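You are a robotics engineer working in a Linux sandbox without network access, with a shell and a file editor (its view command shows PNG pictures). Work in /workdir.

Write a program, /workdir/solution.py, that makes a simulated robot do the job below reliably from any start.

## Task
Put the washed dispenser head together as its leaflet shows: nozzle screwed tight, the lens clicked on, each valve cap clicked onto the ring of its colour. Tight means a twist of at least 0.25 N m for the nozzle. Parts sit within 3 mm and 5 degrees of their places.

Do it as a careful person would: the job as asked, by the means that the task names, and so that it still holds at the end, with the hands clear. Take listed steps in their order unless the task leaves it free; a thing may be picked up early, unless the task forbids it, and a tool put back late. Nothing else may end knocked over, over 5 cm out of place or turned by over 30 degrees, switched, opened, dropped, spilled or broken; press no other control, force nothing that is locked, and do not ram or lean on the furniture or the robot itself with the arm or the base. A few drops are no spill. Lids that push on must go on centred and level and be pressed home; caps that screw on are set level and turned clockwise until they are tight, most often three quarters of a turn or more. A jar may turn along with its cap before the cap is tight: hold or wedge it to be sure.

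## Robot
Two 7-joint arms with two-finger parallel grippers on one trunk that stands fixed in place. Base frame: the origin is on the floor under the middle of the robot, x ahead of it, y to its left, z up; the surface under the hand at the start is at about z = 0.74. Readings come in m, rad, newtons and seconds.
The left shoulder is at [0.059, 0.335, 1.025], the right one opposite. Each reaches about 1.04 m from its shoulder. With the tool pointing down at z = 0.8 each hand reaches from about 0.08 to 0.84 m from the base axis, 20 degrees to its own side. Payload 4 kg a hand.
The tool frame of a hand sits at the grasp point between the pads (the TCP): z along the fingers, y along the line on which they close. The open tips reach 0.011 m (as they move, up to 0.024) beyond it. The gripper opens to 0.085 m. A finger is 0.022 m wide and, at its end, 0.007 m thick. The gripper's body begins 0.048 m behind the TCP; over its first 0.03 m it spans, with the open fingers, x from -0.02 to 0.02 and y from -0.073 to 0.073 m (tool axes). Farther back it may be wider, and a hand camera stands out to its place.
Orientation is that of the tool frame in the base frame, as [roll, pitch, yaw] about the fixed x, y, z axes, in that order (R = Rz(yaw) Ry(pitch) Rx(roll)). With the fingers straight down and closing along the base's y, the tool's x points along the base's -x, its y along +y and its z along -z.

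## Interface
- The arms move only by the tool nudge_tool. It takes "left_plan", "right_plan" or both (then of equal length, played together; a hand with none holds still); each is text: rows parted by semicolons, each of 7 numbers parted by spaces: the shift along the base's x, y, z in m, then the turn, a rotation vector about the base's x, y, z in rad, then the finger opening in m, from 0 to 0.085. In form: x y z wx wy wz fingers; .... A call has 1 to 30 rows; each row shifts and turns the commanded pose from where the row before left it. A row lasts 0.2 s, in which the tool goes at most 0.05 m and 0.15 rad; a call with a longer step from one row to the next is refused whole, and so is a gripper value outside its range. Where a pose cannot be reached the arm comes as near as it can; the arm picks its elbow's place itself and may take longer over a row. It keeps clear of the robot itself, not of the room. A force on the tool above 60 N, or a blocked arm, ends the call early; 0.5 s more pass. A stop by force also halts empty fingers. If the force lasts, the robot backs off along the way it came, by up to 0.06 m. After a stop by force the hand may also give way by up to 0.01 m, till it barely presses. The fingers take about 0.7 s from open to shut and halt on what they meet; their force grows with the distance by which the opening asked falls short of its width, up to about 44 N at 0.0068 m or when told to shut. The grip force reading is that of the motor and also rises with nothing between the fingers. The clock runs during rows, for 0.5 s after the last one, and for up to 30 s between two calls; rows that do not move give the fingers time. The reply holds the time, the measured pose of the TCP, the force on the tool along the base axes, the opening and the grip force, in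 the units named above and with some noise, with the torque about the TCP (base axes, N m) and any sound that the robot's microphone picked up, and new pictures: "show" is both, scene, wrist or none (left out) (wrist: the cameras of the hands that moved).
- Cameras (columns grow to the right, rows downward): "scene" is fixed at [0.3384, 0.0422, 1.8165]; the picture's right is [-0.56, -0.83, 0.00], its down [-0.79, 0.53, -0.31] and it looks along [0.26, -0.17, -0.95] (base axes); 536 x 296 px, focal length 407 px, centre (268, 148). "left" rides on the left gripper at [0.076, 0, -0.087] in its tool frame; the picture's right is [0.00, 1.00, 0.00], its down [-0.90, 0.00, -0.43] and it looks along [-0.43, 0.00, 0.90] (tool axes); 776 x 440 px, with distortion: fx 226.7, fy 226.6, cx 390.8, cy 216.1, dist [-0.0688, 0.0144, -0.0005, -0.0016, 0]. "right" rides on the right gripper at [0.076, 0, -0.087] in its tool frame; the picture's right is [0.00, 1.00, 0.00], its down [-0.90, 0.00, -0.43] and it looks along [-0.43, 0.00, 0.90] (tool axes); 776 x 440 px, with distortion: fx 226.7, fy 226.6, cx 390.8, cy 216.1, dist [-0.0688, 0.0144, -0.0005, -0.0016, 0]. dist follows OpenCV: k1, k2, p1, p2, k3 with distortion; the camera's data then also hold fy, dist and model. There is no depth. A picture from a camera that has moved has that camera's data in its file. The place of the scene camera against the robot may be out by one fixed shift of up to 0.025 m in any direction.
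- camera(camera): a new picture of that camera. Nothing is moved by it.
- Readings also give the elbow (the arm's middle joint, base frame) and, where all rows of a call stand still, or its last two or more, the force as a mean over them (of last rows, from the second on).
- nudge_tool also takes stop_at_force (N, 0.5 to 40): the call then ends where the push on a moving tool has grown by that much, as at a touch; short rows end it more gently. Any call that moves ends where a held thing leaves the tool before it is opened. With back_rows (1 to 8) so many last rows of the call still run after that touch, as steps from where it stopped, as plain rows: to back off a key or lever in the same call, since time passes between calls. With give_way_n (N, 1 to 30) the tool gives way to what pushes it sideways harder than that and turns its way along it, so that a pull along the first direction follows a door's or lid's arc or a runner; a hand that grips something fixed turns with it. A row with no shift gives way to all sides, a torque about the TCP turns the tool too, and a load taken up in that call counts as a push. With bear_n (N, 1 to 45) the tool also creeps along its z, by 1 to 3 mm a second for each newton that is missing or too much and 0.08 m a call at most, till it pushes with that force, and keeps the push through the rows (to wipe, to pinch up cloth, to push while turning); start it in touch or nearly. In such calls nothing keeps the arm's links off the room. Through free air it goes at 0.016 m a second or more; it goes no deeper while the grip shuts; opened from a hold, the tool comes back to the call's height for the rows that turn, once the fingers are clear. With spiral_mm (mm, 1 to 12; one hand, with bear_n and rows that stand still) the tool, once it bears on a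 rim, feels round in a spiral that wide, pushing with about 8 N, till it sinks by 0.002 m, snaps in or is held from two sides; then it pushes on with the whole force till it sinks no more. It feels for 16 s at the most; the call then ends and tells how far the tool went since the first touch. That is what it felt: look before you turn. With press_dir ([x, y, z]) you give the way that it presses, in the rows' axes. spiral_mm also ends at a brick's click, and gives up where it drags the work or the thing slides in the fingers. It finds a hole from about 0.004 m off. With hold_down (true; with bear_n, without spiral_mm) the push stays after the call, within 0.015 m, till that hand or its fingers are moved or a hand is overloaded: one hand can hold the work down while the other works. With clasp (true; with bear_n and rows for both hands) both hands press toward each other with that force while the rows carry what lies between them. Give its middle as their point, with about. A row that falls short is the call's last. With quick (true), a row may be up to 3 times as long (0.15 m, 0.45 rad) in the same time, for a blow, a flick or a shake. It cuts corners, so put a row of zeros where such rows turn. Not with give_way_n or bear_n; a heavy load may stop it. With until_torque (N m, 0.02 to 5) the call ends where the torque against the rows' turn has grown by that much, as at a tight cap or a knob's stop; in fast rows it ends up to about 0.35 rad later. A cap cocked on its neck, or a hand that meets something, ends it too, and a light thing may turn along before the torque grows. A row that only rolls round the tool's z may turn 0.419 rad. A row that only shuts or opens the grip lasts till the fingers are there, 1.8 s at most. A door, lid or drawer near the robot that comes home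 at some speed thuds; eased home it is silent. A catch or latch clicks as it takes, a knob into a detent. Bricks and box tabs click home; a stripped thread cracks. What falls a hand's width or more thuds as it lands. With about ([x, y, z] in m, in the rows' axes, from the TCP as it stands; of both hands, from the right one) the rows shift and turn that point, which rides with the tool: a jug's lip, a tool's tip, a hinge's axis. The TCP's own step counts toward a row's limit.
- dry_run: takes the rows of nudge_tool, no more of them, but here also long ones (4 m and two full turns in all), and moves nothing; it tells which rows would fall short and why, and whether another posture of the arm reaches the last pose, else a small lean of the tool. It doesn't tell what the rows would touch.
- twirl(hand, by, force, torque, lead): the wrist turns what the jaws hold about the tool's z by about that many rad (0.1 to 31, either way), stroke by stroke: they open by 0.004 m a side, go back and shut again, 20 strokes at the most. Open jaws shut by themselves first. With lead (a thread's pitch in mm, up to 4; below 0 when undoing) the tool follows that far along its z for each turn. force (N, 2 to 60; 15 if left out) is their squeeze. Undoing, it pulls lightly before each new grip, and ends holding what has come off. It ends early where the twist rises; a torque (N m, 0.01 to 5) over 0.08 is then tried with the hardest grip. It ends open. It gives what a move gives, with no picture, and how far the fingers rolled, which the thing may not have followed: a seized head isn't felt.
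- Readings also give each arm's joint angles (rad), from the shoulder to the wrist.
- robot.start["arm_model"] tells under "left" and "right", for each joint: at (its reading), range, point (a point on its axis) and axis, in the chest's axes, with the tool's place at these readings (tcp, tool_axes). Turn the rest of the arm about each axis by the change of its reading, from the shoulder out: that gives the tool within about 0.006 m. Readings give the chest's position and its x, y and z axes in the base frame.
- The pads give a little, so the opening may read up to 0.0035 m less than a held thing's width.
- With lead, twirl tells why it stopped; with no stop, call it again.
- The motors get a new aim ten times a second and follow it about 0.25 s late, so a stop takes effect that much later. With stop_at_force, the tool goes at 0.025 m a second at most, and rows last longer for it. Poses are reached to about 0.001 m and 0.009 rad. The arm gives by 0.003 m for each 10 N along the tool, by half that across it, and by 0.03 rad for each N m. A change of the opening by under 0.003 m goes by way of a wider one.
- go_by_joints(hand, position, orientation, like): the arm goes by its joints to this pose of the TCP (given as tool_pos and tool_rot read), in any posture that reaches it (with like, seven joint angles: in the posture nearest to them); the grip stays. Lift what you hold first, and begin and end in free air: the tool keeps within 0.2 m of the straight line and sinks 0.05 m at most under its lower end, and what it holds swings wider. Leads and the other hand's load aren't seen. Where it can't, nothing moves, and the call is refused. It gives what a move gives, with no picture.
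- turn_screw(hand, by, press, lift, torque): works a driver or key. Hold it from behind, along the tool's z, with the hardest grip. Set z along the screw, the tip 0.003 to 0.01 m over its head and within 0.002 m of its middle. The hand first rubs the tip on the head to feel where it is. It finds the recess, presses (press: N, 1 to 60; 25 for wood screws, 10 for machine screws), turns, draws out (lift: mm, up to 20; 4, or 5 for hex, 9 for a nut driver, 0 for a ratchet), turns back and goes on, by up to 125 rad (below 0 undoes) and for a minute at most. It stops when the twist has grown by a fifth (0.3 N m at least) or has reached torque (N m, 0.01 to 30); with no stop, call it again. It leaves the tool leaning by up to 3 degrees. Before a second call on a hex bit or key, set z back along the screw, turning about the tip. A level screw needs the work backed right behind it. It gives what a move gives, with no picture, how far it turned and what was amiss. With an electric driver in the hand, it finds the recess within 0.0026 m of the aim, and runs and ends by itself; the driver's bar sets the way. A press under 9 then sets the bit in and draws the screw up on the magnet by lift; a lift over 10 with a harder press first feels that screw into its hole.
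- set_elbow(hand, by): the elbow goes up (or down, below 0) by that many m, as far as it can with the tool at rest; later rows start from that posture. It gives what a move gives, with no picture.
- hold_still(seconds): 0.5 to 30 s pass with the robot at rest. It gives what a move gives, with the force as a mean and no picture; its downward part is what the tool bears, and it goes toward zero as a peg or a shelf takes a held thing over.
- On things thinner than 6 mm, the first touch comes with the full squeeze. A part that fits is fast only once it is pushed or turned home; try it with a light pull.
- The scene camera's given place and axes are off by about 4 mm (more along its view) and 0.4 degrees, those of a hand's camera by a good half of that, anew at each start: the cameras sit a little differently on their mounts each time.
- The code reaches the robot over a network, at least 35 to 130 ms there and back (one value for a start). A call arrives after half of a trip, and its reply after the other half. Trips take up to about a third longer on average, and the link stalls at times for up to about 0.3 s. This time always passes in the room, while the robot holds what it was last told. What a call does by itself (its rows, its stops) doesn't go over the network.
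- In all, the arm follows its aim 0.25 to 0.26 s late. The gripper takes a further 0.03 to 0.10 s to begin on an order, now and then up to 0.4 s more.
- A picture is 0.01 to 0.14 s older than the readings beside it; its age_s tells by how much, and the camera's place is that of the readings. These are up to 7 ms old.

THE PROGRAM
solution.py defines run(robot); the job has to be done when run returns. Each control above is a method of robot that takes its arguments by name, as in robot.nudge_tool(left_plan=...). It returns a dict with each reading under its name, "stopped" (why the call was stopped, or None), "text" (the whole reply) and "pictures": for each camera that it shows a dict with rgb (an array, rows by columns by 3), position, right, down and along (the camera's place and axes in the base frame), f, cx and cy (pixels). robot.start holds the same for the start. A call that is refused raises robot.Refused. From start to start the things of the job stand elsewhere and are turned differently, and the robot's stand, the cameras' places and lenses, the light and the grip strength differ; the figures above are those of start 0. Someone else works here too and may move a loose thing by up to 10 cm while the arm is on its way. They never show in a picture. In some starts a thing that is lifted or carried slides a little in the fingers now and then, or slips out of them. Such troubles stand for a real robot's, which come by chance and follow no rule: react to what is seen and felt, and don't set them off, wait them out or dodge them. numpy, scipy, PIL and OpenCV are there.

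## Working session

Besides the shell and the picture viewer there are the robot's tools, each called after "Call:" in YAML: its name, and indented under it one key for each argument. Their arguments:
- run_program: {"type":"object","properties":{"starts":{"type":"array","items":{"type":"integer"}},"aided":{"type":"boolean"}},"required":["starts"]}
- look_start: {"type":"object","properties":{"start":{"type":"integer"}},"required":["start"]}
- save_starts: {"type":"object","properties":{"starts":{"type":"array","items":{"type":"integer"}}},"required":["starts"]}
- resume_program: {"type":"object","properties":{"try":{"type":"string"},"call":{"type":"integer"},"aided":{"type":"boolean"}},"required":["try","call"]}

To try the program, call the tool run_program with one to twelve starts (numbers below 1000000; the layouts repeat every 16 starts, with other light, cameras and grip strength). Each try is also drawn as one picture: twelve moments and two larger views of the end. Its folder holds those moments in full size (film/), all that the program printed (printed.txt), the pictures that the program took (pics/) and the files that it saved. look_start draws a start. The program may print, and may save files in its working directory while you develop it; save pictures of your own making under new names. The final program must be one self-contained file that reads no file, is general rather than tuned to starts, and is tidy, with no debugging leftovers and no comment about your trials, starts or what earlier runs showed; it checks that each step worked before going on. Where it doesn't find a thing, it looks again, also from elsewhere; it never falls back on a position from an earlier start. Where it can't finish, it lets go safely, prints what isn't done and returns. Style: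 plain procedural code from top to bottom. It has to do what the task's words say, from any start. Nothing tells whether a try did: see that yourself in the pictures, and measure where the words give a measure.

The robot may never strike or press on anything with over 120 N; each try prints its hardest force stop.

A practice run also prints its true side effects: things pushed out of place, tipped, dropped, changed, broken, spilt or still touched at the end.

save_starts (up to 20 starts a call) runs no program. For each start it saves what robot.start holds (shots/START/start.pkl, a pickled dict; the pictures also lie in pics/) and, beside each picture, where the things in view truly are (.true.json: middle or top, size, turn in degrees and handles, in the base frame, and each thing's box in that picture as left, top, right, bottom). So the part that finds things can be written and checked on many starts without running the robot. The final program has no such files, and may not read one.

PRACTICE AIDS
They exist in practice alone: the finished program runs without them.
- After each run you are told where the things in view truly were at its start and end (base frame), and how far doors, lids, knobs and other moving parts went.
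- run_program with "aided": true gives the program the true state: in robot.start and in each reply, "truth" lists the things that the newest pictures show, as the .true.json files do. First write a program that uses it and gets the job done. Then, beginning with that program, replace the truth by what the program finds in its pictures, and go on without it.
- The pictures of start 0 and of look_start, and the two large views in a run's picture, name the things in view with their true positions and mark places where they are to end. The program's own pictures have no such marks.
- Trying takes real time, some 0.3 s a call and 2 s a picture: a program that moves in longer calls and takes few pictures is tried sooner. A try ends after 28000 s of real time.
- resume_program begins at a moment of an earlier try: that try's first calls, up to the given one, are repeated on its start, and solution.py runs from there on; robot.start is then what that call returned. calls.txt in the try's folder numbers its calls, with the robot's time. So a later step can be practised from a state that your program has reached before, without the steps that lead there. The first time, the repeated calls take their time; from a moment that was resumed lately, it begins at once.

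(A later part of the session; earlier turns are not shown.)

```bash
cd /workdir/dev; cat vision.py; cat parts.py
```

```text
# ---------------------------------------------------------------- pictures, and the head in them

HEAD_HEIGHT, PLATE_HEIGHT = 0.055, 0.008
RING_CIRCLE, RING_RADIUS, DISC_RADIUS, POST_CIRCLE = 0.054, 0.0204, 0.076, 0.061
RING_ANGLE = {"orange": -0.25 * np.pi, "blue": 0.25 * np.pi, "yellow": 0.75 * np.pi, "red": -0.75 * np.pi}
HUE = {"red": 183.0, "orange": 228.0, "yellow": 257.0, "green": 325.0, "blue": 40.0}


def mounting(picture, position, axes):
    """A hand camera's place and turn in the frame of its tool, as the robot gives them."""
    camera_axes = np.array([picture[key] for key in ("right", "down", "along")], float).T
    return np.r_[(picture["position"] - position) @ axes, Rotation.from_matrix(axes.T @ camera_axes).as_rotvec()]


def eye(view):
    return view["position"] + view["axes"] @ state["mount"][view["hand"]][:3]


def project(view, points, mount=None):
    mount = state["mount"][view["hand"]] if mount is None else mount
    local = (points - (view["position"] + view["axes"] @ mount[:3])) @ (view["axes"] @ cv2.Rodrigues(mount[3:])[0])
    depth = np.maximum(local[..., 2], 0.01)
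    x, y = np.clip(local[..., 0] / depth, -3, 3), np.clip(local[..., 1] / depth, -3, 3)
    k1, k2, p1, p2, k3 = view["dist"]
    r2 = x * x + y * y
    radial = 1 + r2 * (k1 + r2 * (k2 + r2 * k3))
    return np.stack([view["f"] * (x * radial + 2 * p1 * x * y + p2 * (r2 + 2 * x * x)) + view["cx"],
                     view["fy"] * (y * radial + p1 * (r2 + 2 * y * y) + 2 * p2 * x * y) + view["cy"]], -1)


def sample(image, pixels):
    flat = pixels.reshape(-1, pixels.shape[-2], 2).astype(np.float32)
    return cv2.remap(image, flat, None, cv2.INTER_LINEAR).reshape(pixels.shape[:-1] + image.shape[2:])


def finger_boxes(opening):
    """Corners of boxes round the pads and links of both fingers, in the tool frame."""
    half, tip = opening / 2, tip_reach(opening)
    boxes = []
    for side in (-1, 1):
        for width, inner, outer, low, high in ((0.0115, 0.0, 0.008, 0.0, 0.012), (0.0115, 0.0, 0.014, 0.012, 0.038),
                                               (0.020, 0.002, 0.034, 0.038, 0.075)):
            boxes.append([[x, side * (half + y), tip - z] for x in (-width, width) for y in (inner, outer) for z in (low, high)])
    return np.array(boxes)


def edge_field(tone):
    """The direction of the edge at each pixel as a vector of twice its angle: near 1 long on an edge, short elsewhere."""
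    dx, dy = cv2.Sobel(tone, cv2.CV_32F, 1, 0, scale=1 / 8), cv2.Sobel(tone, cv2.CV_32F, 0, 1, scale=1 / 8)
    xx, yy, xy = (cv2.transform(product, np.ones((1, 3))) for product in (dx * dx, dy * dy, dx * dy))
    norm = cv2.dilate(xx + yy, np.ones((3, 3), np.uint8)) + 0.02 ** 2
    return cv2.merge([(xx - yy) / norm, 2 * xy / norm])


def doubled(normals):
    x, y = normals[..., 0], normals[..., 1]
    return np.stack([x * x - y * y, 2 * x * y], -1)


def prepare(hand, picture, tool_position, tool_axes, opening):
    view = {key: picture[key] for key in ("f", "cx", "cy")}
    view.update(hand=hand, position=tool_position, axes=tool_axes, fy=picture.get("fy", picture["f"]), dist=picture.get("dist", np.zeros(5)))
    view["rgb"] = picture["rgb"].astype(np.float32)
    red, green, blue = cv2.split(np.log(cv2.GaussianBlur(view["rgb"], (0, 0), 0.7) + 10.0))
    view["tone"] = np.dstack([(red + green + blue) / 3, green - red, blue - green])

    clear = np.zeros(red.shape, np.uint8)
    clear[2:int(view["cy"] + 0.55 * view["fy"]), 2:-2] = 1
    for box in finger_boxes(opening):
        corners = project(view, tool_position + box @ tool_axes.T)
        cv2.fillConvexPoly(clear, cv2.convexHull(np.round(corners).astype(np.int32)), 0)
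    view["clear"] = cv2.erode(clear, np.ones((5, 5), np.uint8)).astype(np.float32)

    cool = view["tone"][(clear > 0) & (view["tone"][..., 1] > 0.03) & (view["tone"][..., 2] > -0.03)]
    view["table_tone"] = np.median(cool, axis=0) if len(cool) > 500 else np.median(view["tone"][clear > 0], axis=0)

    view["edges"] = edge_field(view["tone"]) * view["clear"][..., None]
    return view


def take_picture(hand):
    play(hand, [STILL], show="wrist")
    return prepare(hand, state["reply"]["pictures"][hand], *tool_frame(hand), reading(hand, "finger_gap"))


def grid(low, high, step):
    xs, ys = np.arange(low[0], high[0], step), np.arange(low[1], high[1], step)
    return np.stack([*np.meshgrid(xs, ys, indexing="ij"), np.zeros((len(xs), len(ys)))], -1)


def view_weight(view, points):
    ray = eye(view) - points
    return (np.maximum(ray[..., 2], 0) ** 2 / (ray ** 2).sum(-1) ** 2).astype(np.float32)


def colour_match(chroma, colour):
    """How well (0 to 1) a chroma, taken against the table's, shows a paint colour."""
    miss = (np.degrees(np.arctan2(chroma[..., 1], chroma[..., 0])) - HUE[colour] + 180) % 360 - 180
    strength = np.linalg.norm(chroma, axis=-1) / (0.25 if colour == "blue" else 0.6)
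    return np.exp(-(miss / (35 if colour in ("blue", "green") else 20)) ** 2) * np.clip(2 * strength - 1, 0, 1)


def fused_map(views, cells, measure):
    """A measure of the pictures at the cells of a grid, as a mean in which near and steep views count most."""
    size = cells.shape[1::-1]
    coarse = cv2.resize(cells, (size[0] // 3, size[1] // 3))
    total, weight = 0.0, 0.3
    for view in views:
        pixels = cv2.resize(project(view, coarse).astype(np.float32), size)
        share = cv2.resize(view_weight(view, coarse), size) * sample(view["clear"], pixels)
        total, weight = total + measure(view, pixels) * share[..., None], weight + share
    return total / weight[..., None]


def ring_place(head, colour):
    return head[:3] + RING_CIRCLE * heading(head[3] + RING_ANGLE[colour])


def find_head(views):
    step = 0.002
    cells = grid((0.25, -0.5), (0.9, 0.5), step) + (state["table"] + HEAD_HEIGHT) * UP
    paint = fused_map(views, cells, lambda view, pixels: np.dstack(
        [colour_match((sample(view["tone"], pixels) - view["table_tone"])[..., 1:], colour) for colour in RING_ANGLE]))
    radius = np.hypot(*np.mgrid[-10:11, -10:11]) * step
    band = (radius > 0.012) & (radius < 0.020)
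    rings = cv2.filter2D(paint.astype(np.float32), -1, band / band.sum())
    best = (0.0, None)
    for turn in np.radians(np.arange(0, 360, 3)):
        fit = sum(np.roll(rings[..., k], -np.round(RING_CIRCLE * heading(turn + angle)[:2] / step).astype(int), (0, 1))
                  for k, angle in enumerate(RING_ANGLE.values())) / 4
        if fit.max() > best[0]:
            best = (fit.max(), np.r_[cells.reshape(-1, 3)[fit.argmax()], unwind(turn, 0)])
    return best[1] if best[0] > 0.25 else None


def across(view, points, tangents):
    """The pixels of points on an outline, and the outline's normals there."""
    pixels = project(view, points)
    along = project(view, points + 1e-4 * tangents) - pixels
    lengths = np.linalg.norm(along, axis=1) + 1e-9
    return pixels, along[:, ::-1] * [1, -1] / lengths[:, None], lengths


def edge_fit(view, points, tangents, shifts):
    """For each shift of an outline: the sum of its agreement with the picture's edges, and the count of its points in view."""
    _, normals, lengths = across(view, points, tangents)
    lengths /= lengths.max()
    pixels = project(view, points + shifts[:, None])
    return (sample(view["edges"], pixels) * doubled(normals)).sum(2) @ lengths, sample(view["clear"], pixels) @ lengths


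def snap(view, points, tangents, span):
    """Where the strongest edge lies within span pixels of each point of an outline, and how far to trust it."""
    pixels, normals, _ = across(view, points, tangents)
    offsets = np.arange(-span - 2, span + 2.01, 0.125)
    lines = pixels[:, None] + offsets[:, None] * normals[:, None]
    slope = np.linalg.norm(ndimage.gaussian_filter1d(sample(view["rgb"], lines), 5, axis=1, order=1), axis=2)[:, 16:-16]
    peak = slope.argmax(1)
    found = pixels + offsets[16 + peak, None] * normals
    agreement = (sample(view["edges"], found[None])[0] * doubled(normals)).sum(1)
    return found, normals, np.maximum(agreement, 0) * (peak > 0) * (peak < slope.shape[1] - 1)


def ring_rims(head, radius=RING_RADIUS):
    """Points and tangents of the rings' outer rims, save where they run close to the edge of the disc."""
    outward = heading(np.add.outer(head[3] + np.array(list(RING_ANGLE.values())), np.radians(np.linspace(35, 325, 40))))
    centres = np.array([ring_place(head, colour) for colour in RING_ANGLE])
    return (centres[:, None] + radius * outward).reshape(-1, 3), np.cross(UP, outward).reshape(-1, 3)


def calibrate(views, head):
    """Fits the head's pose and the error of each hand camera's mounting to the rims of the rings."""
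    def misses(guess, seen):
        mounts = dict(zip(HANDS, guess[5:].reshape(2, 6)))
        result = [(guess[5:] - given) / np.tile([0.002] * 3 + [0.005] * 3, 2), [(guess[2] - head[2]) / 0.00002]]
        for view, (found, normals, trust) in zip(views, seen):
            miss = ((project(view, ring_rims(guess[:4], guess[4])[0], mounts[view["hand"]]) - found) * normals).sum(1)
            result.append(trust * miss / (1 + (miss / 0.5) ** 2) ** 0.25 / 0.5)
        return np.concatenate(result)

    given = np.concatenate([state["mount"][hand] for hand in HANDS])
    guess = np.r_[head, RING_RADIUS, given]
    for reach in (0.007, 0.002, 0.0, 0.0):
        shifts = grid((-reach, -reach), (reach + 1e-6, reach + 1e-6), 0.0005).reshape(-1, 3)
        points, tangents = ring_rims(guess[:4], guess[4])
        seen = [snap(view, points + shifts[edge_fit(view, points, tangents, shifts)[0].argmax()], tangents, 1.5) for view in views]
        guess = least_squares(lambda x: misses(x, seen), guess, x_scale=0.001).x
        state["mount"] = dict(zip(HANDS, guess[5:].reshape(2, 6)))
    return guess[:4], np.mean([trust.mean() for _, _, trust in seen])


# ---------------------------------------------------------------- finding the parts

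# Each kind of part is a body of revolution. In mm: profile lists (radius, height) from its foot up, rims the circles that
# show as edges within its silhouette; rests are the tilts (degrees) in which it can stay on a level surface.
KINDS = {
    "gasket": dict(profile=[(25, 0), (26, 1), (26, 3.5), (24.5, 5)], rims=[(19, 3.2)], rests=[0], colours=["green"]),
    "diffuser": dict(profile=[(8, 0), (8, 12), (15, 12), (15, 24.4), (12.4, 27)], rims=[(15, 24.5), (8, 0)], rests=[0, 60, 90, 180], colours=["plain"]),
    "nozzle": dict(profile=[(25.5, 0), (25.5, 44.7), (16.5, 64)], rims=[(16.5, 64), (13.1, 64), (20, 0)], rests=[0, 90, 180], colours=["plain"]),
    "sleeve": dict(profile=[(10, 0), (10, 39.3), (9.3, 40)], rims=[(10, 39.6), (5.8, 39), (10, 0), (5.8, 0)], rests=[0, 90], colours=["plain"]),
    "piston": dict(profile=[(4.5, 0), (5.4, 1.5), (5.4, 36), (8.2, 36), (8.2, 47), (7.3, 48)], rims=[(7.4, 48), (7.4, 48)], rests=[0, 85, 180], colours=["plain"]),
    "cap": dict(profile=[(14, 0), (14, 30.2), (12.2, 32)], rims=[(14, 30), (14, 0), (10.5, 0)], rests=[0, 90, 180], colours=list(RING_ANGLE)),
    "lens": dict(profile=[(8.4, 0), (8.1, 12), (7.5, 16), (5.7, 19.6), (3.2, 21.8), (0.5, 22.6)], rims=[], rests=[0, 90, 180], colours=["red"]),
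}
GASKET_REST = 0.01
HUES = {"blue": (15, 100, 0.17), "red": (155, 203, 0.55), "orange": (203, 242, 0.55), "yellow": (242, 290, 0.55), "green": (290, 360, 0.35)}
PROFILE = {kind: np.array(shape["profile"]) / 1000 for kind, shape in KINDS.items()}
HEIGHT = {kind: profile[-1, 1] for kind, profile in PROFILE.items()}
RADIUS = {kind: profile[:, 0].max() for kind, profile in PROFILE.items()}


def resting(kind, middle, tilt=0.0, direction=0.0):
    """A part that rests with its middle above the given point of a level surface."""
    axis = np.cos(tilt) * UP + np.sin(tilt) * heading(direction)
    radii, heights = PROFILE[kind].T
    lift = -np.min((heights - HEIGHT[kind] / 2) * np.cos(tilt) - radii * np.sin(tilt))
    return dict(kind=kind, middle=middle + lift * UP, axis=axis, support=middle[2])


def tilt_and_direction(part):
    x, y, rise = part["axis"]
    return np.arccos(np.clip(rise, -1, 1)), np.arctan2(y, x)


def circle_about(axis, count):
    return heading(np.arange(count) * 2 * np.pi / count)[:, :2] @ np.linalg.svd(axis[None])[2][1:]


def outline(part, viewpoint, spacing=0.002):
    """Points and tangents of the edges that a part shows from a viewpoint."""
    kind, axis = part["kind"], part["axis"]
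    profile, foot = PROFILE[kind], part["middle"] - axis * HEIGHT[kind] / 2
    rise = (viewpoint - foot) @ axis
    toward = viewpoint - foot - rise * axis + 1e-7 * np.cross(axis, (1, 2, 3))
    distance = np.linalg.norm(toward)
    frame = np.array([toward / distance, np.cross(axis, toward) / distance, axis])

    points, tangents = [], []
    for radius, height in [*profile, *np.reshape(KINDS[kind]["rims"], (-1, 2)) / 1000]:
        outward = heading(np.arange(0, 2 * np.pi, spacing / radius))
        points.append(radius * outward + height * UP)
        tangents.append(np.cross(UP, outward))
    corners = sum(len(circle) for circle in points[:len(profile)])
    for (r0, h0), (r1, h1) in zip(profile, profile[1:]):
        cosine = (r0 + (r1 - r0) / (h1 - h0) * (rise - h0)) / distance if h1 > h0 else 1.0
        for outward in heading(np.array([-1, 1]) * np.arccos(cosine)) if abs(cosine) < 1 else ():
            side = (r1 - r0) * outward + (h1 - h0) * UP
            shares = np.arange(spacing / 2, h1 - h0, spacing)[:, None] / (h1 - h0)
            points.append(r0 * outward + h0 * UP + shares * side)
            tangents.append(np.tile(side / np.linalg.norm(side), (len(shares), 1)))
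    points, tangents = np.concatenate(points), np.concatenate(tangents)

    rays = (distance, 0, rise) - points
    depths = 0.0007 * 1.5 ** np.arange(12)
    probes = points + np.multiply.outer(np.r_[depths, -depths], rays / np.linalg.norm(rays, axis=1, keepdims=True))
    inside = np.hypot(probes[..., 0], probes[..., 1]) < np.interp(probes[..., 2], profile[:, 1], profile[:, 0], 0, 0) - 0.0001
    shown = ~inside[:12].any(0)
    shown[:corners] &= ~inside[12:, :corners].any(0)
    return foot + points[shown] @ frame, tangents[shown] @ frame


def best_views(views, point, count=4):
    weights = np.array([view_weight(view, point) * sample(view["clear"], project(view, point[None, None]))[0, 0] for view in views])
    chosen = [k for k in np.argsort(-weights)[:count] if weights[k] > 0.1 * weights.max()]
    return [(views[k], np.sqrt(weights[k]) / np.sqrt(weights[chosen]).sum()) for k in chosen]


def match(views, part, reach=0.003, step=0.001, ways=np.eye(3)):
    """The part, shifted to where its outline agrees best with the pictures, with that agreement (up to 1) as its score."""
    shifts = grid((-reach, -reach), (reach + 1e-6, reach + 1e-6), step).reshape(-1, 3) @ ways
    total, count = np.zeros(len(shifts)), np.full(len(shifts), 1e-9)
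    for view, weight in best_views(views, part["middle"]):
        agreement, length = edge_fit(view, *outline(part, eye(view)), shifts)
        total, count = total + weight * agreement, count + weight * length
    best = np.argmax(total / (count + 0.3 * count.max()))
    score = total[best] / count[best]
    return dict(part, middle=part["middle"] + shifts[best], score=score, size=count[best])


def evidence(part):
    return (part["score"] - 0.2) * np.sqrt(part["size"])


def refine(views, part):
    """The best fit close to a part's supposed pose; one that lies is also turned a little."""
    part = match(views, part)
    tilt, direction = tilt_and_direction(part)
    if np.sin(tilt) > 0.1 and part["score"] > 0.15:
        for turn in (0.08, 0.04, 0.02):
            direction = tilt_and_direction(part)[1]
            turned = [dict(part, axis=resting(part["kind"], UP, tilt, direction + way)["axis"]) for way in (-turn, turn)]
            part = max([part] + [match(views, other, 0.0014, 0.0007) for other in turned], key=evidence)
    return match(views, part, 0.0008, 0.0001)


def cover(view, pixels):
    """1 where the picture shows something other than the table, lit or in shadow."""
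    light, green, blue = np.moveaxis(sample(view["tone"], pixels) - view["table_tone"], -1, 0)
    warm, bluish = (green + blue < -0.13) | (blue < -0.09), (green + blue > 0.22) & (green > 0.06)
    return (warm | bluish | (light < -0.85) | (light > 0.6))[..., None]


def look_up(values, cells, points):
    """The values of a map at the cells nearest to the points."""
    index = np.round((points - cells[0, 0])[..., :2] / (cells[1, 1] - cells[0, 0])[:2]).astype(int)
    return values[np.clip(index[..., 0], 0, values.shape[0] - 1), np.clip(index[..., 1], 0, values.shape[1] - 1)]


def contrast(shares, cells, part):
    """How much more of the table is covered along the axis of a lying part than to either side of it."""
    tilt, direction = tilt_and_direction(part)
    if np.sin(tilt) < 0.1 or part["support"] > state["table"]:
        return 0.5
    flank = RADIUS[part["kind"]] + 0.005
    line = part["middle"] + np.outer(np.linspace(-0.35, 0.35, 8) * HEIGHT[part["kind"]], part["axis"])
    lines = line + np.outer((-flank, flank, -0.002, 0, 0.002), heading(direction + np.pi / 2))[:, None]
    shares = look_up(shares, cells, lines).mean(1)
    return shares[2:].max() - 0.7 * shares[:2].max() - 0.3 * shares[:2].min()


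def disc(radius):
    return cv2.getStructuringElement(cv2.MORPH_ELLIPSE, (2 * radius + 1, 2 * radius + 1))


def scan(views, groups, low, high):
    """Proposes, for each group of shapes, the places between low and high where both sides of an outline show from above."""
    step, margin = 0.0015, 32
    cells = grid(low - margin * step, high + margin * step, step)
    levels = {}

    def edges_at(level):
        if level not in levels:
            field = fused_map(views, cells + level * 0.004 * UP, lambda view, pixels: edge_field(sample(view["tone"], pixels)))
            levels[level] = cv2.split(field.astype(np.float32))
        return levels[level]

    support = groups[0][0]["support"]
    inner = cells[margin:-margin, margin:-margin]
    rows, columns = inner.shape[:2]
    shares = fused_map(views, inner + (support + 0.009) * UP, cover)[..., 0]
    bulky = (cv2.morphologyEx(shares, cv2.MORPH_OPEN, disc(11)) > 0.65) & (support == state["table"])
    proposals = []
    for group in groups:
        best, which = np.zeros(inner.shape[:2], np.float32), np.zeros(inner.shape[:2], int)
        for index, shape in enumerate(group):
            points, tangents = outline(shape, shape["middle"] + 0.25 * UP, 0.003)
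            sides = points @ heading(tilt_and_direction(shape)[1] + np.pi / 2) > 0
            expected = doubled(tangents[:, :2] * (1, -1)) * 2 / (tangents[:, :2] ** 2).sum()
            halves = np.zeros((2, rows, columns), np.float32)
            for point, weights, side in zip(points, expected, sides):
                row, column = margin + np.round(point[:2] / step).astype(int)
                for channel, weight in zip(edges_at(round(point[2] / 0.004)), weights):
                    cv2.scaleAdd(channel[row:row + rows, column:column + columns], weight, halves[int(side)], halves[int(side)])
            score = 0.7 * halves.min(0) + 0.3 * halves.max(0)
            which[score > best] = index
            best = np.maximum(best, score)
        if RADIUS[group[0]["kind"]] < 0.012:
            best[bulky] = 0
        peaks = np.argwhere((best == cv2.dilate(best, disc(5))) & (best > 0.1))
        ranked = []
        for row, column in sorted(peaks, key=lambda peak: -best[tuple(peak)])[:60]:
            shape = group[which[row, column]]
            proposal = dict(shape, middle=shape["middle"] + inner[row, column])
            proposal["contrast"] = contrast(shares, inner, proposal)
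            ranked.append((best[row, column] + 0.3 * proposal["contrast"], proposal))
        proposals += [proposal for _, proposal in sorted(ranked, key=lambda entry: -entry[0])[:10]]
    return proposals


def colour_of(views, part):
    """The name of a part's colour, as the best lit pictures show it."""
    kind, axis = part["kind"], part["axis"]
    radius = 0.85 * np.interp(0.8 * HEIGHT[kind], *PROFILE[kind].T[::-1])
    points = part["middle"] + 0.3 * HEIGHT[kind] * axis + radius * circle_about(axis, 16)
    tones = []
    for view, _ in best_views(views, part["middle"]):
        pixels = project(view, points[None])
        tones.extend((sample(view["tone"], pixels) - view["table_tone"])[sample(view["clear"], pixels) > 0.9])
    tones = np.reshape(tones or np.zeros(3), (-1, 3))
    chroma = np.median(tones[tones[:, 0] >= np.median(tones[:, 0])], axis=0)[1:]
    hue = np.degrees(np.arctan2(chroma[1], chroma[0])) % 360
    for colour, (low, high, strength) in HUES.items():
        if low <= hue < high and np.hypot(*chroma) > strength:
            return colour
    return "plain"


def hollowness(views, cap, end):
    """How much the top (end 1) or the foot (end -1) of a cap looks open, by the shade within its rim; 0 if no view faces it."""
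    outward = end * cap["axis"]
    centre = cap["middle"] + outward * HEIGHT["cap"] / 2
    total, weight = 0.0, 0.01
    for view, _ in best_views(views, centre):
        ray = eye(view) - centre
        share = max(ray @ outward / np.linalg.norm(ray), 0) ** 4
        inner, outer = sample(view["tone"], project(view, centre + np.multiply.outer((0.009, 0.0114), circle_about(outward, 24))))
        total, weight = total + share * (np.median((outer - inner)[:, 0]) - 0.2), weight + share
    return total / weight


def right_way_round(views, part):
    """The part or the same end for end, whichever the pictures show."""
    tilt, direction = tilt_and_direction(part)
    if part["kind"] == "cap":
        return part if hollowness(views, part, 1) <= hollowness(views, part, -1) else dict(part, axis=-part["axis"])
    if np.sin(tilt) < 0.1 or part["kind"] == "sleeve":
        return part
    return max(part, refine(views, dict(part, axis=resting(part["kind"], UP, tilt, direction + np.pi)["axis"])), key=evidence)


def rail_direction(views, gasket):
    """Which way the rails of the rest run under the gasket."""
    def agreement(angle):
        along, sideways = heading(angle), heading(angle + np.pi / 2)
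        points = np.array([gasket["middle"] - HEIGHT["gasket"] / 2 * UP + u * sideways + v * along
                           for u in (-0.0065, 0.0065) for v in np.linspace(-0.016, 0.016, 17)])
        return sum(edge_fit(view, points, np.tile(along, (len(points), 1)), np.outer((-0.0005, 0, 0.0005), sideways))[0].max() for view in views)

    return max(np.radians(np.arange(0, 180, 3)), key=agreement)


def footprint(part):
    """Upright cylinders (x, y, radius, top) that together hold a part."""
    kind, axis = part["kind"], part["axis"]
    if abs(axis[2]) > 0.9:
        return np.array([[*part["middle"][:2], RADIUS[kind], part["middle"][2] + HEIGHT[kind] / 2]])
    along = np.linspace(-1, 1, 5) * max(HEIGHT[kind] / 2 - RADIUS[kind] / 2, 0)
    return np.array([[*(part["middle"] + step * axis)[:2], RADIUS[kind], part["support"] + 2 * RADIUS[kind]] for step in along])


def gap_between(first, second):
    a, b = footprint(first)[:, None], footprint(second)
    return np.min(np.hypot(a[..., 0] - b[:, 0], a[..., 1] - b[:, 1]) - a[..., 2] - b[:, 2])


def find_parts(views, kinds, low, high, support):
    """The parts of these kinds that the pictures show between two corners, on a surface at the height of support."""
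    groups = []
    for kind in kinds:
        for tilt in np.radians(KINDS[kind]["rests"]):
            directions = np.radians(np.arange(0, 180 if kind in ("sleeve", "cap") else 360, 9)) if np.sin(tilt) > 0.1 else [0.0]
            groups.append([resting(kind, support * UP, tilt, direction) for direction in directions])
    if "gasket" in kinds:
        groups.append([resting("gasket", (support + GASKET_REST) * UP)])
    candidates = []
    for proposal in scan(views, groups, low, high):
        colour = colour_of(views, proposal)
        if colour in KINDS[proposal["kind"]]["colours"]:
            part = refine(views, proposal)
            candidates.append(dict(part, colour=colour, trust=evidence(part) + 2 * part["contrast"]))
    parts = []
    for part in sorted(candidates, key=lambda part: -part["trust"]):
        if part["trust"] > 1.3 and all(gap_between(part, other) > -0.004 for other in parts):
            parts.append(right_way_round(views, part))
    return parts
```

```bash
cd /workdir/dev; cat plan.py; cat rec.py lib.py data.py build.py t9.py
```

```text
# ---------------------------------------------------------------- planning a move

# In mm. From a part's foot up: grip is where the pads' middle takes it when it stands, waist the same when it lies.
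# From the top of the head up: mouth is where its foot enters the close fit, seat where it stays, floor what the finger tips
# must keep above. Probe is the opening at which the tips meet the part's top.
FITS = {kind: dict(zip(("grip", "waist", "mouth", "seat", "floor", "probe"), np.array(values) / 1000)) for kind, values in {
    "gasket": (3, 3, 14.5, 0, 0, 42),
    "diffuser": (16, 19, 14.5, 2, 14.5, 0),
    "nozzle": (24, 26, 14.5, 5, 5, 24),
    "sleeve": (25, 22, 0, -26, 0, 0),
    "piston": (33, 17, 14, -22, 14, 0),
    "cap": (15, 17, 14, 0, 0, 0),
    "lens": (10, 12, 10, 0, 0, 0)}.items()}
TIP_MARGIN = 0.0015
FINGER_PLAY = 0.010
YAWS = np.radians(np.arange(0, 360, 10))


def map_obstacles(views, parts):
    """Maps the distances to what covers the table besides the parts: the head's plate, low things and tall things."""
    step = 0.002
    cells = grid((0.25, -0.66), (0.94, 0.66), step) + (state["table"] + 0.003) * UP
    solid = fused_map(views, cells, cover)[..., 0] > 0.65
    bulky = cv2.morphologyEx(solid.astype(np.uint8), cv2.MORPH_OPEN, disc(8)) > 0
    for x, y, radius, _ in [cylinder for part in parts for cylinder in footprint(part)]:
        solid &= (np.hypot(cells[..., 0] - x, cells[..., 1] - y) > radius + 0.005) | (bulky & (radius < 0.012))
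    labels = cv2.connectedComponents(cv2.morphologyEx(solid.astype(np.uint8), cv2.MORPH_OPEN, disc(3)))[1]
    solid = (labels > 0) & (np.bincount(labels.ravel())[labels] * step ** 2 > 0.0012)
    plate = solid & (np.linalg.norm(cells[..., :2] - state["head"][:2], axis=-1) < 0.128)
    labels = cv2.connectedComponents((solid & ~plate).astype(np.uint8))[1]
    tall = (labels > 0) & np.isin(labels, np.r_[labels[-1], labels[:, 0], labels[:, -1]])
    tall = cv2.morphologyEx(tall.astype(np.uint8), cv2.MORPH_CLOSE, disc(25))
    for contour in cv2.findContours(tall, cv2.RETR_EXTERNAL, cv2.CHAIN_APPROX_SIMPLE)[0]:
        cv2.fillConvexPoly(tall, cv2.boxPoints(cv2.minAreaRect(contour)).astype(np.int32), 1)
    distances = [(ndimage.distance_transform_edt(~mask) - ndimage.distance_transform_edt(mask)) * step if mask.any()
                 else np.ones(mask.shape) for mask in (plate, solid & ~plate, tall > 0)]
    state["map"] = np.dstack(distances), cells


def believed():
    """The loose parts that are taken for real: of each sort the most trusted, as many as are still to be fitted."""
    parts = []
    for sort in dict.fromkeys(state["to do"]):
        found = [part for part in state["loose"] if (part["kind"], part["colour"]) == sort]
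        parts += sorted(found, key=lambda part: -part["trust"])[:state["to do"].count(sort)]
    return parts


def clearance(points, without=None):
    """How far points stay from everything around; a gap in height counts fourfold."""
    height = points[..., 2] - state["table"]
    if state["map"] is None:
        return 4 * height
    plate, low, tall = np.moveaxis(look_up(*state["map"], points), -1, 0)
    nearest = np.min([4 * height, np.maximum(plate, 4 * (height - 0.012)), np.maximum(low, 4 * (height - 0.03)), tall + height / 2], 0)
    others = [footprint(part) for part in believed() + state["fitted"] if part is not without]
    for x, y, radius, top in np.concatenate([[[*state["head"][:2], DISC_RADIUS, state["head"][2]]], *others]):
        sideways = np.hypot(points[..., 0] - x, points[..., 1] - y) - radius
        nearest = np.minimum(nearest, np.maximum(sideways, 4 * (points[..., 2] - top)))
    return nearest


def hand_points(opening):
    """Points on the ledges of the fingers, the gripper's body, the camera and the wrist, in the tool frame."""
    half, tip = opening / 2, tip_reach(opening)
    ledges = [(np.linspace(-0.011, 0.011, 3), (half, half + 0.0075), tip),
              (np.linspace(-0.011, 0.011, 3), (half + 0.013,), tip - 0.013),
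              (np.linspace(-0.02, 0.02, 4), half + np.linspace(0.002, 0.034, 3), tip - 0.038),
              (np.linspace(-0.02, 0.02, 3), np.linspace(0.009, 0.073, 4), -0.046),
              (np.linspace(0.045, 0.105, 4), (0.009, 0.028), -0.07)]
    points = [(x, side * y, z) for xs, ys, z in ledges for x in xs for y in ys for side in (-1, 1)]
    for radius, z in ((0.046, -0.075), (0.06, -0.14), (0.06, -0.22), (0.07, -0.31)):
        points += list(radius * heading(np.arange(12) * np.pi / 6) + z * UP)
    return np.array(points)


def crowding(poses, opening, without=None):
    """The cost of the hand's coming close to things in each of the poses."""
    points = poses[..., None, :3] + hand_points(opening) @ np.swapaxes(attitude(poses[..., 3], poses[..., 4]), -1, -2)
    nearest = clearance(points, without)
    return 12 * np.maximum(1 - nearest.min(-1) / 0.007, 0) ** 3 + 20 * np.maximum(1 - nearest / 0.02, 0).mean(-1)


def wound(hand, poses):
    """The same poses, with each yaw as the wrist of this hand reaches it."""
    wrists = poses[..., :3] - WRIST_TO_TCP * attitude(poses[..., 3], poses[..., 4])[..., 2]
    return poses_from(poses[..., :3], unwind(poses[..., 3], middle_yaw(hand, wrists)), poses[..., 4])


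def strain(hand, poses):
    """The cost of an arm's being stretched, folded, twisted or bent back in each of the poses and at cruise height above it."""
    along = attitude(poses[..., 3], poses[..., 4])[..., 2]
    wrists = poses[..., :3] - WRIST_TO_TCP * along
    arms = wrists - state["shoulder"][hand]
    stretch = np.linalg.norm(arms + np.maximum(cruise_height(poses) - poses[..., 2], 0)[..., None] * UP, axis=-1)
    fold = np.linalg.norm(arms, axis=-1)
    twist = np.abs(wound(hand, poses)[..., 3] - middle_yaw(hand, wrists))
    excess = np.array([(stretch - 0.69) / 0.037, (0.36 - fold) / 0.09, (twist - 2.1) / 0.5, (-0.45 - (along * arms).sum(-1) / fold) / 0.25])
    return np.where(excess < 1, 3 * np.maximum(excess, 0) ** 2, 1000 * excess).sum(0)


def ways_to_grip(part):
    """Ways to take a part: the yaws, the lean, the turn that is to follow, whether by its ends, and a sideways shift."""
    tilt, direction = tilt_and_direction(part)
    if tilt < 0.3:
        yaws = part["rails"] + np.add.outer((0, np.pi), (-0.3, -0.15, 0, 0.15, 0.3)).ravel() if "rails" in part else YAWS
        ways = [(yaws, lean, 0.0, False, 0.0) for lean in (0.0, 0.15, -0.15, 0.3, -0.3)]
    else:
        yaws, turn = (YAWS if tilt > 3 else np.array([direction])), min(tilt, np.pi / 2)
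        ways = [way for lean in (0.55, 0.35) for way in ((yaws + np.pi, lean, -turn, False, 0.0), (yaws, lean - turn, turn, False, 0.0))]
        ways += [(yaws + quarter * np.pi / 2, lean, 0.0, quarter % 2 == 1 and tilt < 3, shift) for quarter in range(4)
                 for lean, shift in ((0.0, 0.0), (0.3, 0.0), (-0.3, 0.0), (0.0, 0.006), (0.0, -0.006))]
    return [dict(zip(("yaws", "lean", "turn", "by ends", "shift"), way)) for way in ways]


def grip_poses(part, way, yaws):
    """The poses in which the fingers take a part in this way, and its width between them."""
    kind = part["kind"]
    height = FITS[kind]["grip" if part["axis"][2] > 0.95 else "waist"]
    width = 2 * (np.interp(height, *PROFILE[kind].T[::-1]) if way["turn"] or abs(part["axis"][2]) < 0.9 else RADIUS[kind])
    if way["by ends"]:
        height, width = HEIGHT[kind] / 2, HEIGHT[kind]
    pads = part["middle"] + (height - HEIGHT[kind] / 2) * part["axis"] + way["shift"] * heading(yaws)
    positions = pads - (tip_reach(width) - 0.008) * attitude(yaws, way["lean"])[..., 2]
    floor = state["table"] if "rails" in part else part["support"]
    positions[..., 2] = np.maximum(positions[..., 2], floor + TIP_MARGIN + tip_drop(width, way["lean"]))
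    return poses_from(positions, yaws, way["lean"]), width


def in_hand(part, position, axes, width):
    return dict(kind=part["kind"], colour=part["colour"], middle=(part["middle"] - position) @ axes, axis=part["axis"] @ axes, width=width)


def release_poses(held, spots, floor, yaws, lean):
    """The poses in which a held part rests on the spots, or as low above them as the finger tips allow."""
    axes = attitude(yaws, lean)
    tilt = np.arccos(np.clip(attitude(0.0, lean)[2] @ held["axis"], -1, 1))
    positions = spots + resting(held["kind"], np.zeros(3), tilt)["middle"] - axes @ held["middle"]
    positions[..., 2] = np.maximum(positions[..., 2], floor + TIP_MARGIN + tip_drop(held["width"], lean))
    return poses_from(positions, yaws, lean)


def free_spots():
    """A few roomy places on the table that both hands reach."""
    spots = grid((0.34, -0.2), (0.49, 0.21), 0.02).reshape(-1, 3) + state["table"] * UP
    room = np.minimum(clearance(spots + 0.02 * UP), 0.07)
    chosen = []
    for index in np.argsort(-room + 0.05 * np.abs(spots[:, 0] - 0.43)):
        if room[index] > 0.8 * room.max() and all(np.linalg.norm(spots[index] - spot) > 0.07 for spot in chosen):
            chosen.append(spots[index])
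    return np.array(chosen[:6])


def plans_for(part, seat):
    """Plans, each with its cost, to take a part to its seat or else to a free spot, where it is to stand or be easier to take."""
    plans, spots = [], free_spots()
    for way in ways_to_grip(part):
        picks, width = grip_poses(part, way, way["yaws"])
        held = in_hand(part, picks[0, :3], attitude(*picks[0, 3:]), width)
        pick_cost = crowding(picks, width + FINGER_PLAY, part) + 18 * min(abs(way["lean"]), 0.3) + 0.3 * (1 - np.cos(picks[:, 3]))
        goals = [(spots, state["table"], 0 if way["turn"] else 15)]
        if part["axis"][2] > 0.95:
            goals.append((seat[None], state["head"][2] + FITS[part["kind"]]["floor"], 0))
        for places, floor, price in goals:
            releases = release_poses(held, places[:, None], floor, YAWS, way["lean"] + way["turn"]).reshape(-1, 5)
            release_cost = crowding(releases, width + FINGER_PLAY, part) + price
            for hand in HANDS:
                starts, ends = wound(hand, picks), wound(hand, releases)
                change = 0.3 * np.abs(starts[:, 3] - pose_of(hand)[3]) if hand == state["hand"] else 1.5
                costs = (pick_cost + strain(hand, starts) + change)[:, None] + release_cost + strain(hand, ends)
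                costs += 0.3 * np.abs(starts[:, None, 3] - ends[:, 3]) + 2 * np.linalg.norm(starts[:, None, :2] - ends[:, :2], axis=-1)
                for _ in range(2):
                    first, last = np.unravel_index(costs.argmin(), costs.shape)
                    plans.append(dict(cost=costs[first, last], hand=hand, part=part, way=way, pick=starts[first], width=width, floor=floor,
                                      release=ends[last], spot=places[last // len(YAWS)], to_seat=floor > state["table"]))
                    costs[:, np.abs(ends[:, 3] - ends[last, 3]) < 0.5] = np.inf
    return plans


def within_reach(plan):
    """Asks the robot whether the arm can follow a plan from where it is."""
    hand, pick, release = plan["hand"], plan["pick"], plan["release"]
    poses = [at_height(pick, cruise_height(pick)), pick, at_height(pick, cruise_height(pick)), at_height(release, cruise_height(release)), release]
    steps = steps_through(hand, poses, stride=0.2, twist=0.6)
    text = state["robot"].dry_run(**{f"{hand}_plan": rows_text(hand, steps[:30])})["text"]
    note("dry", text)  #D
    return "short" not in text


import pickle as _pickle, time as _time
np.set_printoptions(precision=2, suppress=True, linewidth=200)
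def _log(*a):
    with open('log.txt', 'a') as f: print('%6.1f' % state.get('reply', {}).get('t', 0), *[('%.2f' % x if isinstance(x, float) else x) for x in a], file=f)
def note(*a): _log('##', *a)
_print = print
def print(*a, **k):
    if 'file' not in k: _log('!!', *a)
    _print(*a, **k)
def brief(p):
    return '%s/%s(%.1f %.1f %.0f t%.0f d%.0f s%.2f T%.1f)' % (p['kind'], p.get('colour', '')[:3], *(p['middle'] * 1000), *np.degrees(tilt_and_direction(p)), p.get('score', 0), p.get('trust', 0))
class _Recorder:
    def __init__(self, robot):
        self.__dict__['r'] = robot; self.__dict__['n'] = [0]
        self.keep('start', robot.start)
    def keep(self, name, r):
        for cam, p in (r.get('pictures') or {}).items():
            q = dict(p); q['png'] = cv2.imencode('.png', q.pop('rgb'), [cv2.IMWRITE_PNG_COMPRESSION, 1])[1]
            src = r if 't' in r else state.get('reply', {})
            q.update(cam=cam, tag=state.get('tag'), truth=r.get('truth'), read={k: v for k, v in src.items() if k not in ('pictures', 'truth', 'text', 'arm_model')},
                     state={k: state.get(k) for k in ('head', 'table', 'mount', 'held', 'to do')}, n=self.n[0])
            with open('pics.rec', 'ab') as f: _pickle.dump(q, f)
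    def __getattr__(self, name):
        a = getattr(self.r, name)
        if name in ('start', 'Refused'): return a
        def f(**kw):
            self.n[0] += 1
            r = a(**kw); self.keep(name, r)
            h = kw.get('hand') or ('left' if 'left_plan' in kw else 'right')
            if 't' in r and name != 'dry_run':
                extra = ' | '.join(l for l in r['text'].split('\n') if not l.startswith(('left_', 'right_', 'chest', 't:')) and 'joints allow' not in l and 'picture' not in l)
                _log('  c%d' % self.n[0], name[:5], h[0], kw.get(h + '_plan', '').count(';') + 1, {k: v for k, v in kw.items() if 'plan' not in k and k not in ('like', 'orientation', 'position', 'hand')} or '',
                     (np.array(r[h + '_tool_pos']) * 1000).round(1), np.array(r[h + '_contact_force']), '%.1f' % (r[h + '_finger_gap'] * 1000), np.array(r[h + '_joint angles']).round(1), extra[:400].replace("the force on the tool changed by as much as was asked; the commanded pose now lies on the row's line, as far along as the tool got", 'TOUCH'))
            if r.get('truth'): state['truth'] = r['truth']
            return r
        return f
import sys, time
for _f in ['motion.py','vision.py','parts.py','plan.py','main.py']:
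    try: _s=open('/workdir/dev/'+_f).read()
    except FileNotFoundError: continue
    exec(compile(_s,_f,'exec'))
from data import *
def note(*a): pass
exec('def brief'+open('/workdir/dev/rec.py').read().split('def brief')[1].split('class ')[0])
np.set_printoptions(precision=2,suppress=True,linewidth=170)
NOM=np.r_[0.0757,0,-0.087,Rotation.from_matrix(np.array([[0,1,0],[-np.cos(.4451),0,-np.sin(.4451)],[-np.sin(.4451),0,np.cos(.4451)]]).T).as_rotvec()]
def reset(): state.update(table=0.74,mount={h:NOM.copy() for h in HANDS},shoulder={h:np.array([0.059,SIDE[h]*0.335,1.025]) for h in HANDS})
def mk(p):
    h=p['cam']; r=p['read']
    v=prepare(h,p,np.array(r[h+'_tool_pos']),Rotation.from_euler('xyz',r[h+'_tool_rot']).as_matrix(),r[h+'_finger_gap']); v['p']=p; return v
def cal(run):
    reset(); state['head'],state['mount']=pickle.load(open(f'/workdir/runs/{run}/cal.pkl','rb'))
reset()
def kind_of(n):
    return n.split()[-1]
def truth_near(truth,part):
    t=min(truth,key=lambda t:np.linalg.norm((t['centre']-part['middle'])[:2])); return t,np.linalg.norm((t['centre']-part['middle'])[:2])
def draw(v,part,half=40,scale=4,g=0.6):
    uv=project(v,part['middle'][None])[0]; im=gamma(crop(v['p']['rgb'],uv,half,scale),g)
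    for q in (project(v,outline(part,eye(v))[0])-uv+half)*scale: cv2.circle(im,(int(round(q[0]*16)),int(round(q[1]*16))),14,(0,255,0),-1,cv2.LINE_AA,4)
    return im
import pickle, cv2, numpy as np, glob
def load(run, want=None):
    out=[]
    with open(f'/workdir/runs/{run}/pics.rec','rb') as f:
        while True:
            try: q=pickle.load(f)
            except EOFError: break
            q['i']=len(out); q['run']=run
            if want is None or want(q): q['rgb']=cv2.imdecode(q.pop('png'),cv2.IMREAD_COLOR)
            out.append(q)
    return [q for q in out if 'rgb' in q]
def sheet(ims, path='/workdir/v/a.png', width=1600, labels=None):
    W=max(i.shape[1] for i in ims); H=max(i.shape[0] for i in ims); nc=min(len(ims),max(1,width//W))
    out=np.zeros((H*((len(ims)+nc-1)//nc),W*nc,3),np.uint8)
    for k,i in enumerate(ims):
        if i.ndim==2: i=np.dstack([i]*3)
        out[H*(k//nc):H*(k//nc)+i.shape[0],W*(k%nc):W*(k%nc)+i.shape[1]]=i
        if labels: cv2.putText(out,str(labels[k]),(W*(k%nc)+2,H*(k//nc)+11),0,0.38,(255,255,0),1,cv2.LINE_AA)
    cv2.imwrite(path,out[:,:,::-1])
def crop(im,uv,half,scale):
    M=np.array([[scale,0,(half-uv[0])*scale],[0,scale,(half-uv[1])*scale]],float)
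    return cv2.warpAffine(im,M,(int(2*half*scale),)*2,flags=cv2.INTER_CUBIC)
def gamma(im,g=0.6): return (255*(im/255.)**g).astype(np.uint8)
import sys,re
final='final' in sys.argv
src=''.join(open('/workdir/dev/'+f).read() for f in ['motion.py','vision.py','parts.py','plan.py','main.py'])
if final: src=''.join(l for l in src.splitlines(True) if not l.rstrip().endswith('#D'))
else:
    src+=open('/workdir/dev/rec.py').read()
    for a in sys.argv[1:]: src+='\n'+open('/workdir/dev/'+a).read()
compile(src,'solution.py','exec')
open('/workdir/solution.py','w').write(src); print(len(src.splitlines()),'lines')
from lib import *
ims=[];lab=[]
for run in ['009_start0','009_start1','009_start2','009_start11']:
    cal(run); ps=load(run,lambda q:q['tag'] and q['tag'].split()[0] in('A','B','C','H','H2'))
    for k,p in enumerate(ps):
        if p['tag'][0]!='C': continue
        kind=kind_of(p['tag']); G=ps[k-2:k+3]
        V=[mk(q) for q in G]
        if G[3]['read'][p['cam']+'_finger_gap']<0.005: continue
        t=min([t for t in p['truth'] if kind_of(t['name'])==kind],key=lambda t:np.linalg.norm((t['centre']-V[2]['position'])[:2]))
        part=resting(kind,np.r_[t['centre'][:2],0.74]); part=match(V[:3],match(V[:3],part),0.001,0.0001)
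        rel=(part['middle']-V[2]['position'])@V[2]['axes']; rel[1]=0
        out=[]
        for v in V[3:]:
            e=dict(part,middle=v['position']+v['axes']@rel); s0=match([v],e,0.0004,0.0002,v['axes'].T[[0,1,2]])['score']
            ways=v['axes'].T[[0,2,1]]
            m=match([v],match([v],e,0.012,0.0006,ways),0.001,0.0002,ways)
            out+=['%.2f %.2f'%(s0,m['score']),str(((m['middle']-e['middle'])@v['axes'])[[0,2]]*1000)]
        print(run[4:],kind,'%.2f'%part['score'],*out)
        ims.append(draw(v,e,60,1.66,0.45)); lab.append(run[9:]+kind)
sheet(ims,labels=lab)
```

```bash
cd /workdir/runs/010_start1; ls; grep -v '^ *[0-9.]* *c[0-9]' log.txt | sed -n 150,230p | cut -c1-220; grep -n "slid?" log.txt | cut -c1-120
```

```text
calls.txt
film
film.png
log.txt
pics
pics.rec
printed.txt
solution.py
 615.0 ## held [-0.35  0.   25.81] [ 0.01  0.01 -1.  ] 16.30
 618.2 ## slid? 0.50 0.56 [ 5.6  0.  -5.2]
 627.0 ## centred [-0.71 -0.73 39.11]
 630.3 ## down [-1.01 -0.83 12.41] 0.59 [ 0.4  1.  -0.9]
 637.5 ## seated piston 0.05 True
 637.5 ## plan left 2.00 piston/pla(329.8 114.9 764 t0 d0 s0.65 T5.2) [0.33 0.11 0.79 0.87 0.  ] [0.54 0.07 0.83 2.27 0.  ] True
 641.0 ## seen piston/pla(330.3 114.5 764 t0 d0 s0.55 T5.2)
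 641.0 ## dry every row is in reach
 641.0 ## plan left 2.00 piston/pla(330.1 114.7 764 t0 d0 s0.55 T5.2) [0.33 0.11 0.79 0.87 0.  ] [0.54 0.07 0.83 2.27 0.  ] True
 644.6 ## seen piston/pla(331.0 114.9 764 t0 d0 s0.49 T5.2)
 649.4 ## seen piston/pla(330.2 114.5 764 t0 d0 s0.45 T5.2)
 651.5 ## held [-1.1   0.   25.81] [ 0.  0. -1.] 16.70
 655.6 ## slid? 0.64 0.65 [-0.8  0.   1.2]
 659.9 ## centred [ 0.05 -0.06 43.59]
 663.7 ## down [ 0.55  1.34 10.99] -0.78 [ 0.2  0.2 -0.4]
 670.5 ## seated piston 0.04 True
 670.5 ## plan left 2.10 piston/pla(551.5 294.0 764 t0 d0 s0.45 T3.4) [0.55 0.29 0.79 0.87 0.  ] [0.62 0.07 0.83 0.87 0.  ] True
 675.0 ## seen piston/pla(552.0 293.6 764 t0 d0 s0.66 T3.4)
 675.0 ## dry every row is in reach
 675.0 ## plan left 1.60 piston/pla(552.0 293.6 764 t0 d0 s0.66 T3.4) [0.55 0.29 0.79 0.87 0.  ] [0.62 0.07 0.83 0.87 0.  ] True
 678.0 ## seen piston/pla(552.2 293.2 764 t0 d0 s0.44 T3.4)
 682.9 ## seen piston/pla(552.3 293.8 764 t0 d0 s0.61 T3.4)
 684.9 ## held [ 0.35  0.   25.82] [-0.    0.01 -1.  ] 16.40
 687.9 ## slid? 0.60 0.59 [-0.8 -0.   1.2]
 696.7 ## centred [ 0.21  0.38 38.8 ]
 700.0 ## down [-0.09  0.08 12.  ] 0.25 [ 0.6 -0.8 -0.1]
 707.0 ## seated piston -0.13 True
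 707.0 ## plan right 5.90 cap/ora(721.0 -70.2 756 t0 d-180 s0.62 T5.9) [ 0.72 -0.07  0.77 -0.17  0.15] [ 0.62 -0.01  0.83 -0.7   0.15] True
 720.1 ## seen cap/ora(720.5 -70.2 756 t0 d-180 s0.87 T5.9)
 720.1 ## dry every row is in reach
 720.1 ## plan right 4.80 cap/ora(720.6 -70.2 756 t0 d-180 s0.87 T5.9) [ 0.72 -0.07  0.77 -2.27 -0.15] [ 0.62 -0.01  0.83 -0.87 -0.15] True
 725.2 ## seen cap/ora(720.9 -70.2 756 t0 d-180 s0.77 T5.9)
 730.8 ## seen cap/ora(721.0 -70.0 756 t0 d-180 s0.74 T5.9)
 732.7 ## held [ 0.77  0.   14.9 ] [ 0.15 -0.   -0.99] 27.30
 737.4 ## slid? 0.60 0.66 [-1.6  0.   1.2]
 747.4 ## centred [ 0.16 -0.21 15.28]
 749.0 ## down [ 0.16  0.39 11.78] 11.75 [-0.2  0.5 -0.3]
 757.5 ## spiral raw stopped in row 3 (right hand): it sank and bears again, or is held from two sides; the commanded pose is now the measured one rce: 39.6
right_joint angles: [0.182, 1.164, -0.836, 0.871, 0.627, 1.342, 1.496]
right_elbow: [0.4428, -0.2678, 1.1973]
right joints allow a turn about the tool's z of: [5.061, -1.745]
the right tool went since the first touch: [-0.0003, 0.0002, -0.001]
chest position: [0.0001, 0.0, 1.0248]
chest axes: [[1.0, 0.0, 0.0], [0.0, 1.0, 0.0001], [0.0, -0.0001, 1.0]]
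heard: snap
stopped in row 3 (right hand): it sank and bears again, or is held from two sides; the commanded pose is now the measured one
 758.7 ## spiral [-0.5   0.44 -0.22] .8255]
right_tool_rot: [3.142, -0.143, 2.264]
right_contact_force: [-0.4, -2.4, -0.8]
right_mean force: [0.22, -2.84, -1.02]
right_wrist_torque: [0.17, -0.05, -0.06]
right_finger_gap: 0.0273
right_grip_force: 39.9
right_joint angles: [0.18, 1.164, -0.836, 0.873, 0.627, 1.339, 1.494]
right_elbow: [0.4402, -0.2669, 1.1964]
right joints allow a turn about the tool's z of: [5.061, -1.745]
chest position: [0.0001, -0.0001, 1.0248]
chest axes: [[1.0, 0.0, 0.0], [0.0, 1.0, 0.0001], [0.0, -0.0001, 1.0]]
 760.0 ## pressed -0.25 False
 766.4 ## seated cap 0.28 True
 766.4 ## plan right 1.90 cap/red(529.6 -394.6 756 t0 d0 s0.70 T6.1) [ 0.53 -0.39  0.77 -0.87  0.  ] [ 0.54 -0.01  0.83 -2.27  0.  ] True
 770.6 ## seen cap/red(529.8 -394.6 756 t0 d0 s0.87 T6.1)
 770.6 ## dry every row is in reach
 770.6 ## plan right 1.90 cap/red(529.8 -394.5 756 t0 d0 s0.88 T6.1) [ 0.53 -0.39  0.77 -0.87  0.  ] [ 0.54 -0.01  0.83 -2.27  0.  ] True
 773.9 ## seen cap/red(529.8 -394.3 756 t0 d0 s0.68 T6.1)
 779.5 ## seen cap/red(530.0 -394.3 756 t0 d0 s0.71 T6.1)
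 781.4 ## held [-1.07  0.   14.41] [ 0. -0. -1.] 27.20
 786.3 ## slid? 0.56 0.77 [-2.4  0.   2.4]
 786.3 !! cap: it has slid in the fingers
 798.3 ## plan right 1.30 cap/red(421.9 -40.0 756 t0 d0 s0.00 T5.0) [ 0.42 -0.04  0.77 -2.27  0.  ] [ 0.54 -0.01  0.83 -2.27  0.  ] True
 800.5 ## seen cap/red(421.9 -40.0 756 t0 d0 s0.82 T5.0)
 800.5 ## dry every row is in reach
 800.5 ## plan right 1.30 cap/red(421.9 -40.0 756 t0 d0 s0.82 T5.0) [ 0.42 -0.04  0.77 -2.27  0.  ] [ 0.54 -0.01  0.83 -2.27  0.  ] True
 803.8 ## seen cap/red(422.1 -40.0 756 t0 d0 s0.70 T5.0)
 809.5 ## seen cap/red(422.0 -40.3 756 t0 d0 s0.66 T5.0)
 811.6 ## held [ 0.27  0.   14.12] [ 0.  0. -1.] 26.90
 814.5 ## slid? 0.65 0.80 [-2.4 -0.   2.4]
 814.5 !! cap: it has slid in the fingers
 826.4 ## plan right 1.30 cap/red(419.9 -40.9 756 t0 d0 s0.00 T5.0) [ 0.42 -0.04  0.77 -2.27  0.  ] [ 0.54 -0.01  0.83 -2.27  0.  ] True
 828.5 ## seen cap/red(420.1 -40.4 756 t0 d0 s0.83 T5.0)
 828.5 ## dry every row is in reach
75: 167.1 ## slid? 0.83 0.84 [-0.8 -0.   0.8]
113: 201.9 ## slid? 0.58 0.58 [ 0.4  0.  -0.4]
151: 237.9 ## slid? 0.44 0.44 [-0.4 -0.   0.4]
242: 393.3 ## slid? 0.58 0.67 [-2.   0.   2.8]
282: 439.2 ## slid? 0.61 0.64 [-0.4 -0.   1.6]
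320: 478.4 ## slid? 0.44 0.57 [-2.  -0.   2.8]
345: 505.7 ## slid? 0.48 0.57 [-1.6 -0.   2.4]
383: 543.6 ## slid? 0.50 0.60 [-2.  -0.   3.2]
420: 580.3 ## slid? 0.58 0.59 [ 1.2  0.  -1.6]
458: 618.2 ## slid? 0.50 0.56 [ 5.6  0.  -5.2]
496: 655.6 ## slid? 0.64 0.65 [-0.8  0.   1.2]
528: 687.9 ## slid? 0.60 0.59 [-0.8 -0.   1.2]
568: 737.4 ## slid? 0.60 0.66 [-1.6  0.   1.2]
631: 786.3 ## slid? 0.56 0.77 [-2.4  0.   2.4]
656: 814.5 ## slid? 0.65 0.80 [-2.4 -0.   2.4]
681: 842.4 ## slid? 0.56 0.78 [-2.8 -0.   2.8]
706: 870.1 ## slid? 0.62 0.81 [-2.4  0.   2.4]
731: 898.4 ## slid? 0.63 0.79 [-2.4  0.   2.8]
756: 926.1 ## slid? 0.63 0.83 [-2.8  0.   3.2]
781: 954.1 ## slid? 0.57 0.80 [-2.8  0.   2.8]
806: 982.1 ## slid? 0.56 0.77 [-2.8  0.   2.8]
831:1010.1 ## slid? 0.55 0.79 [-2.8 -0.   2.4]
856:1039.7 ## slid? 0.56 0.79 [-2.4  0.   2. ]
881:1067.5 ## slid? 0.59 0.78 [-2.8  0.   2.8]
906:1095.3 ## slid? 0.57 0.81 [-2.8  0.   2.8]
```

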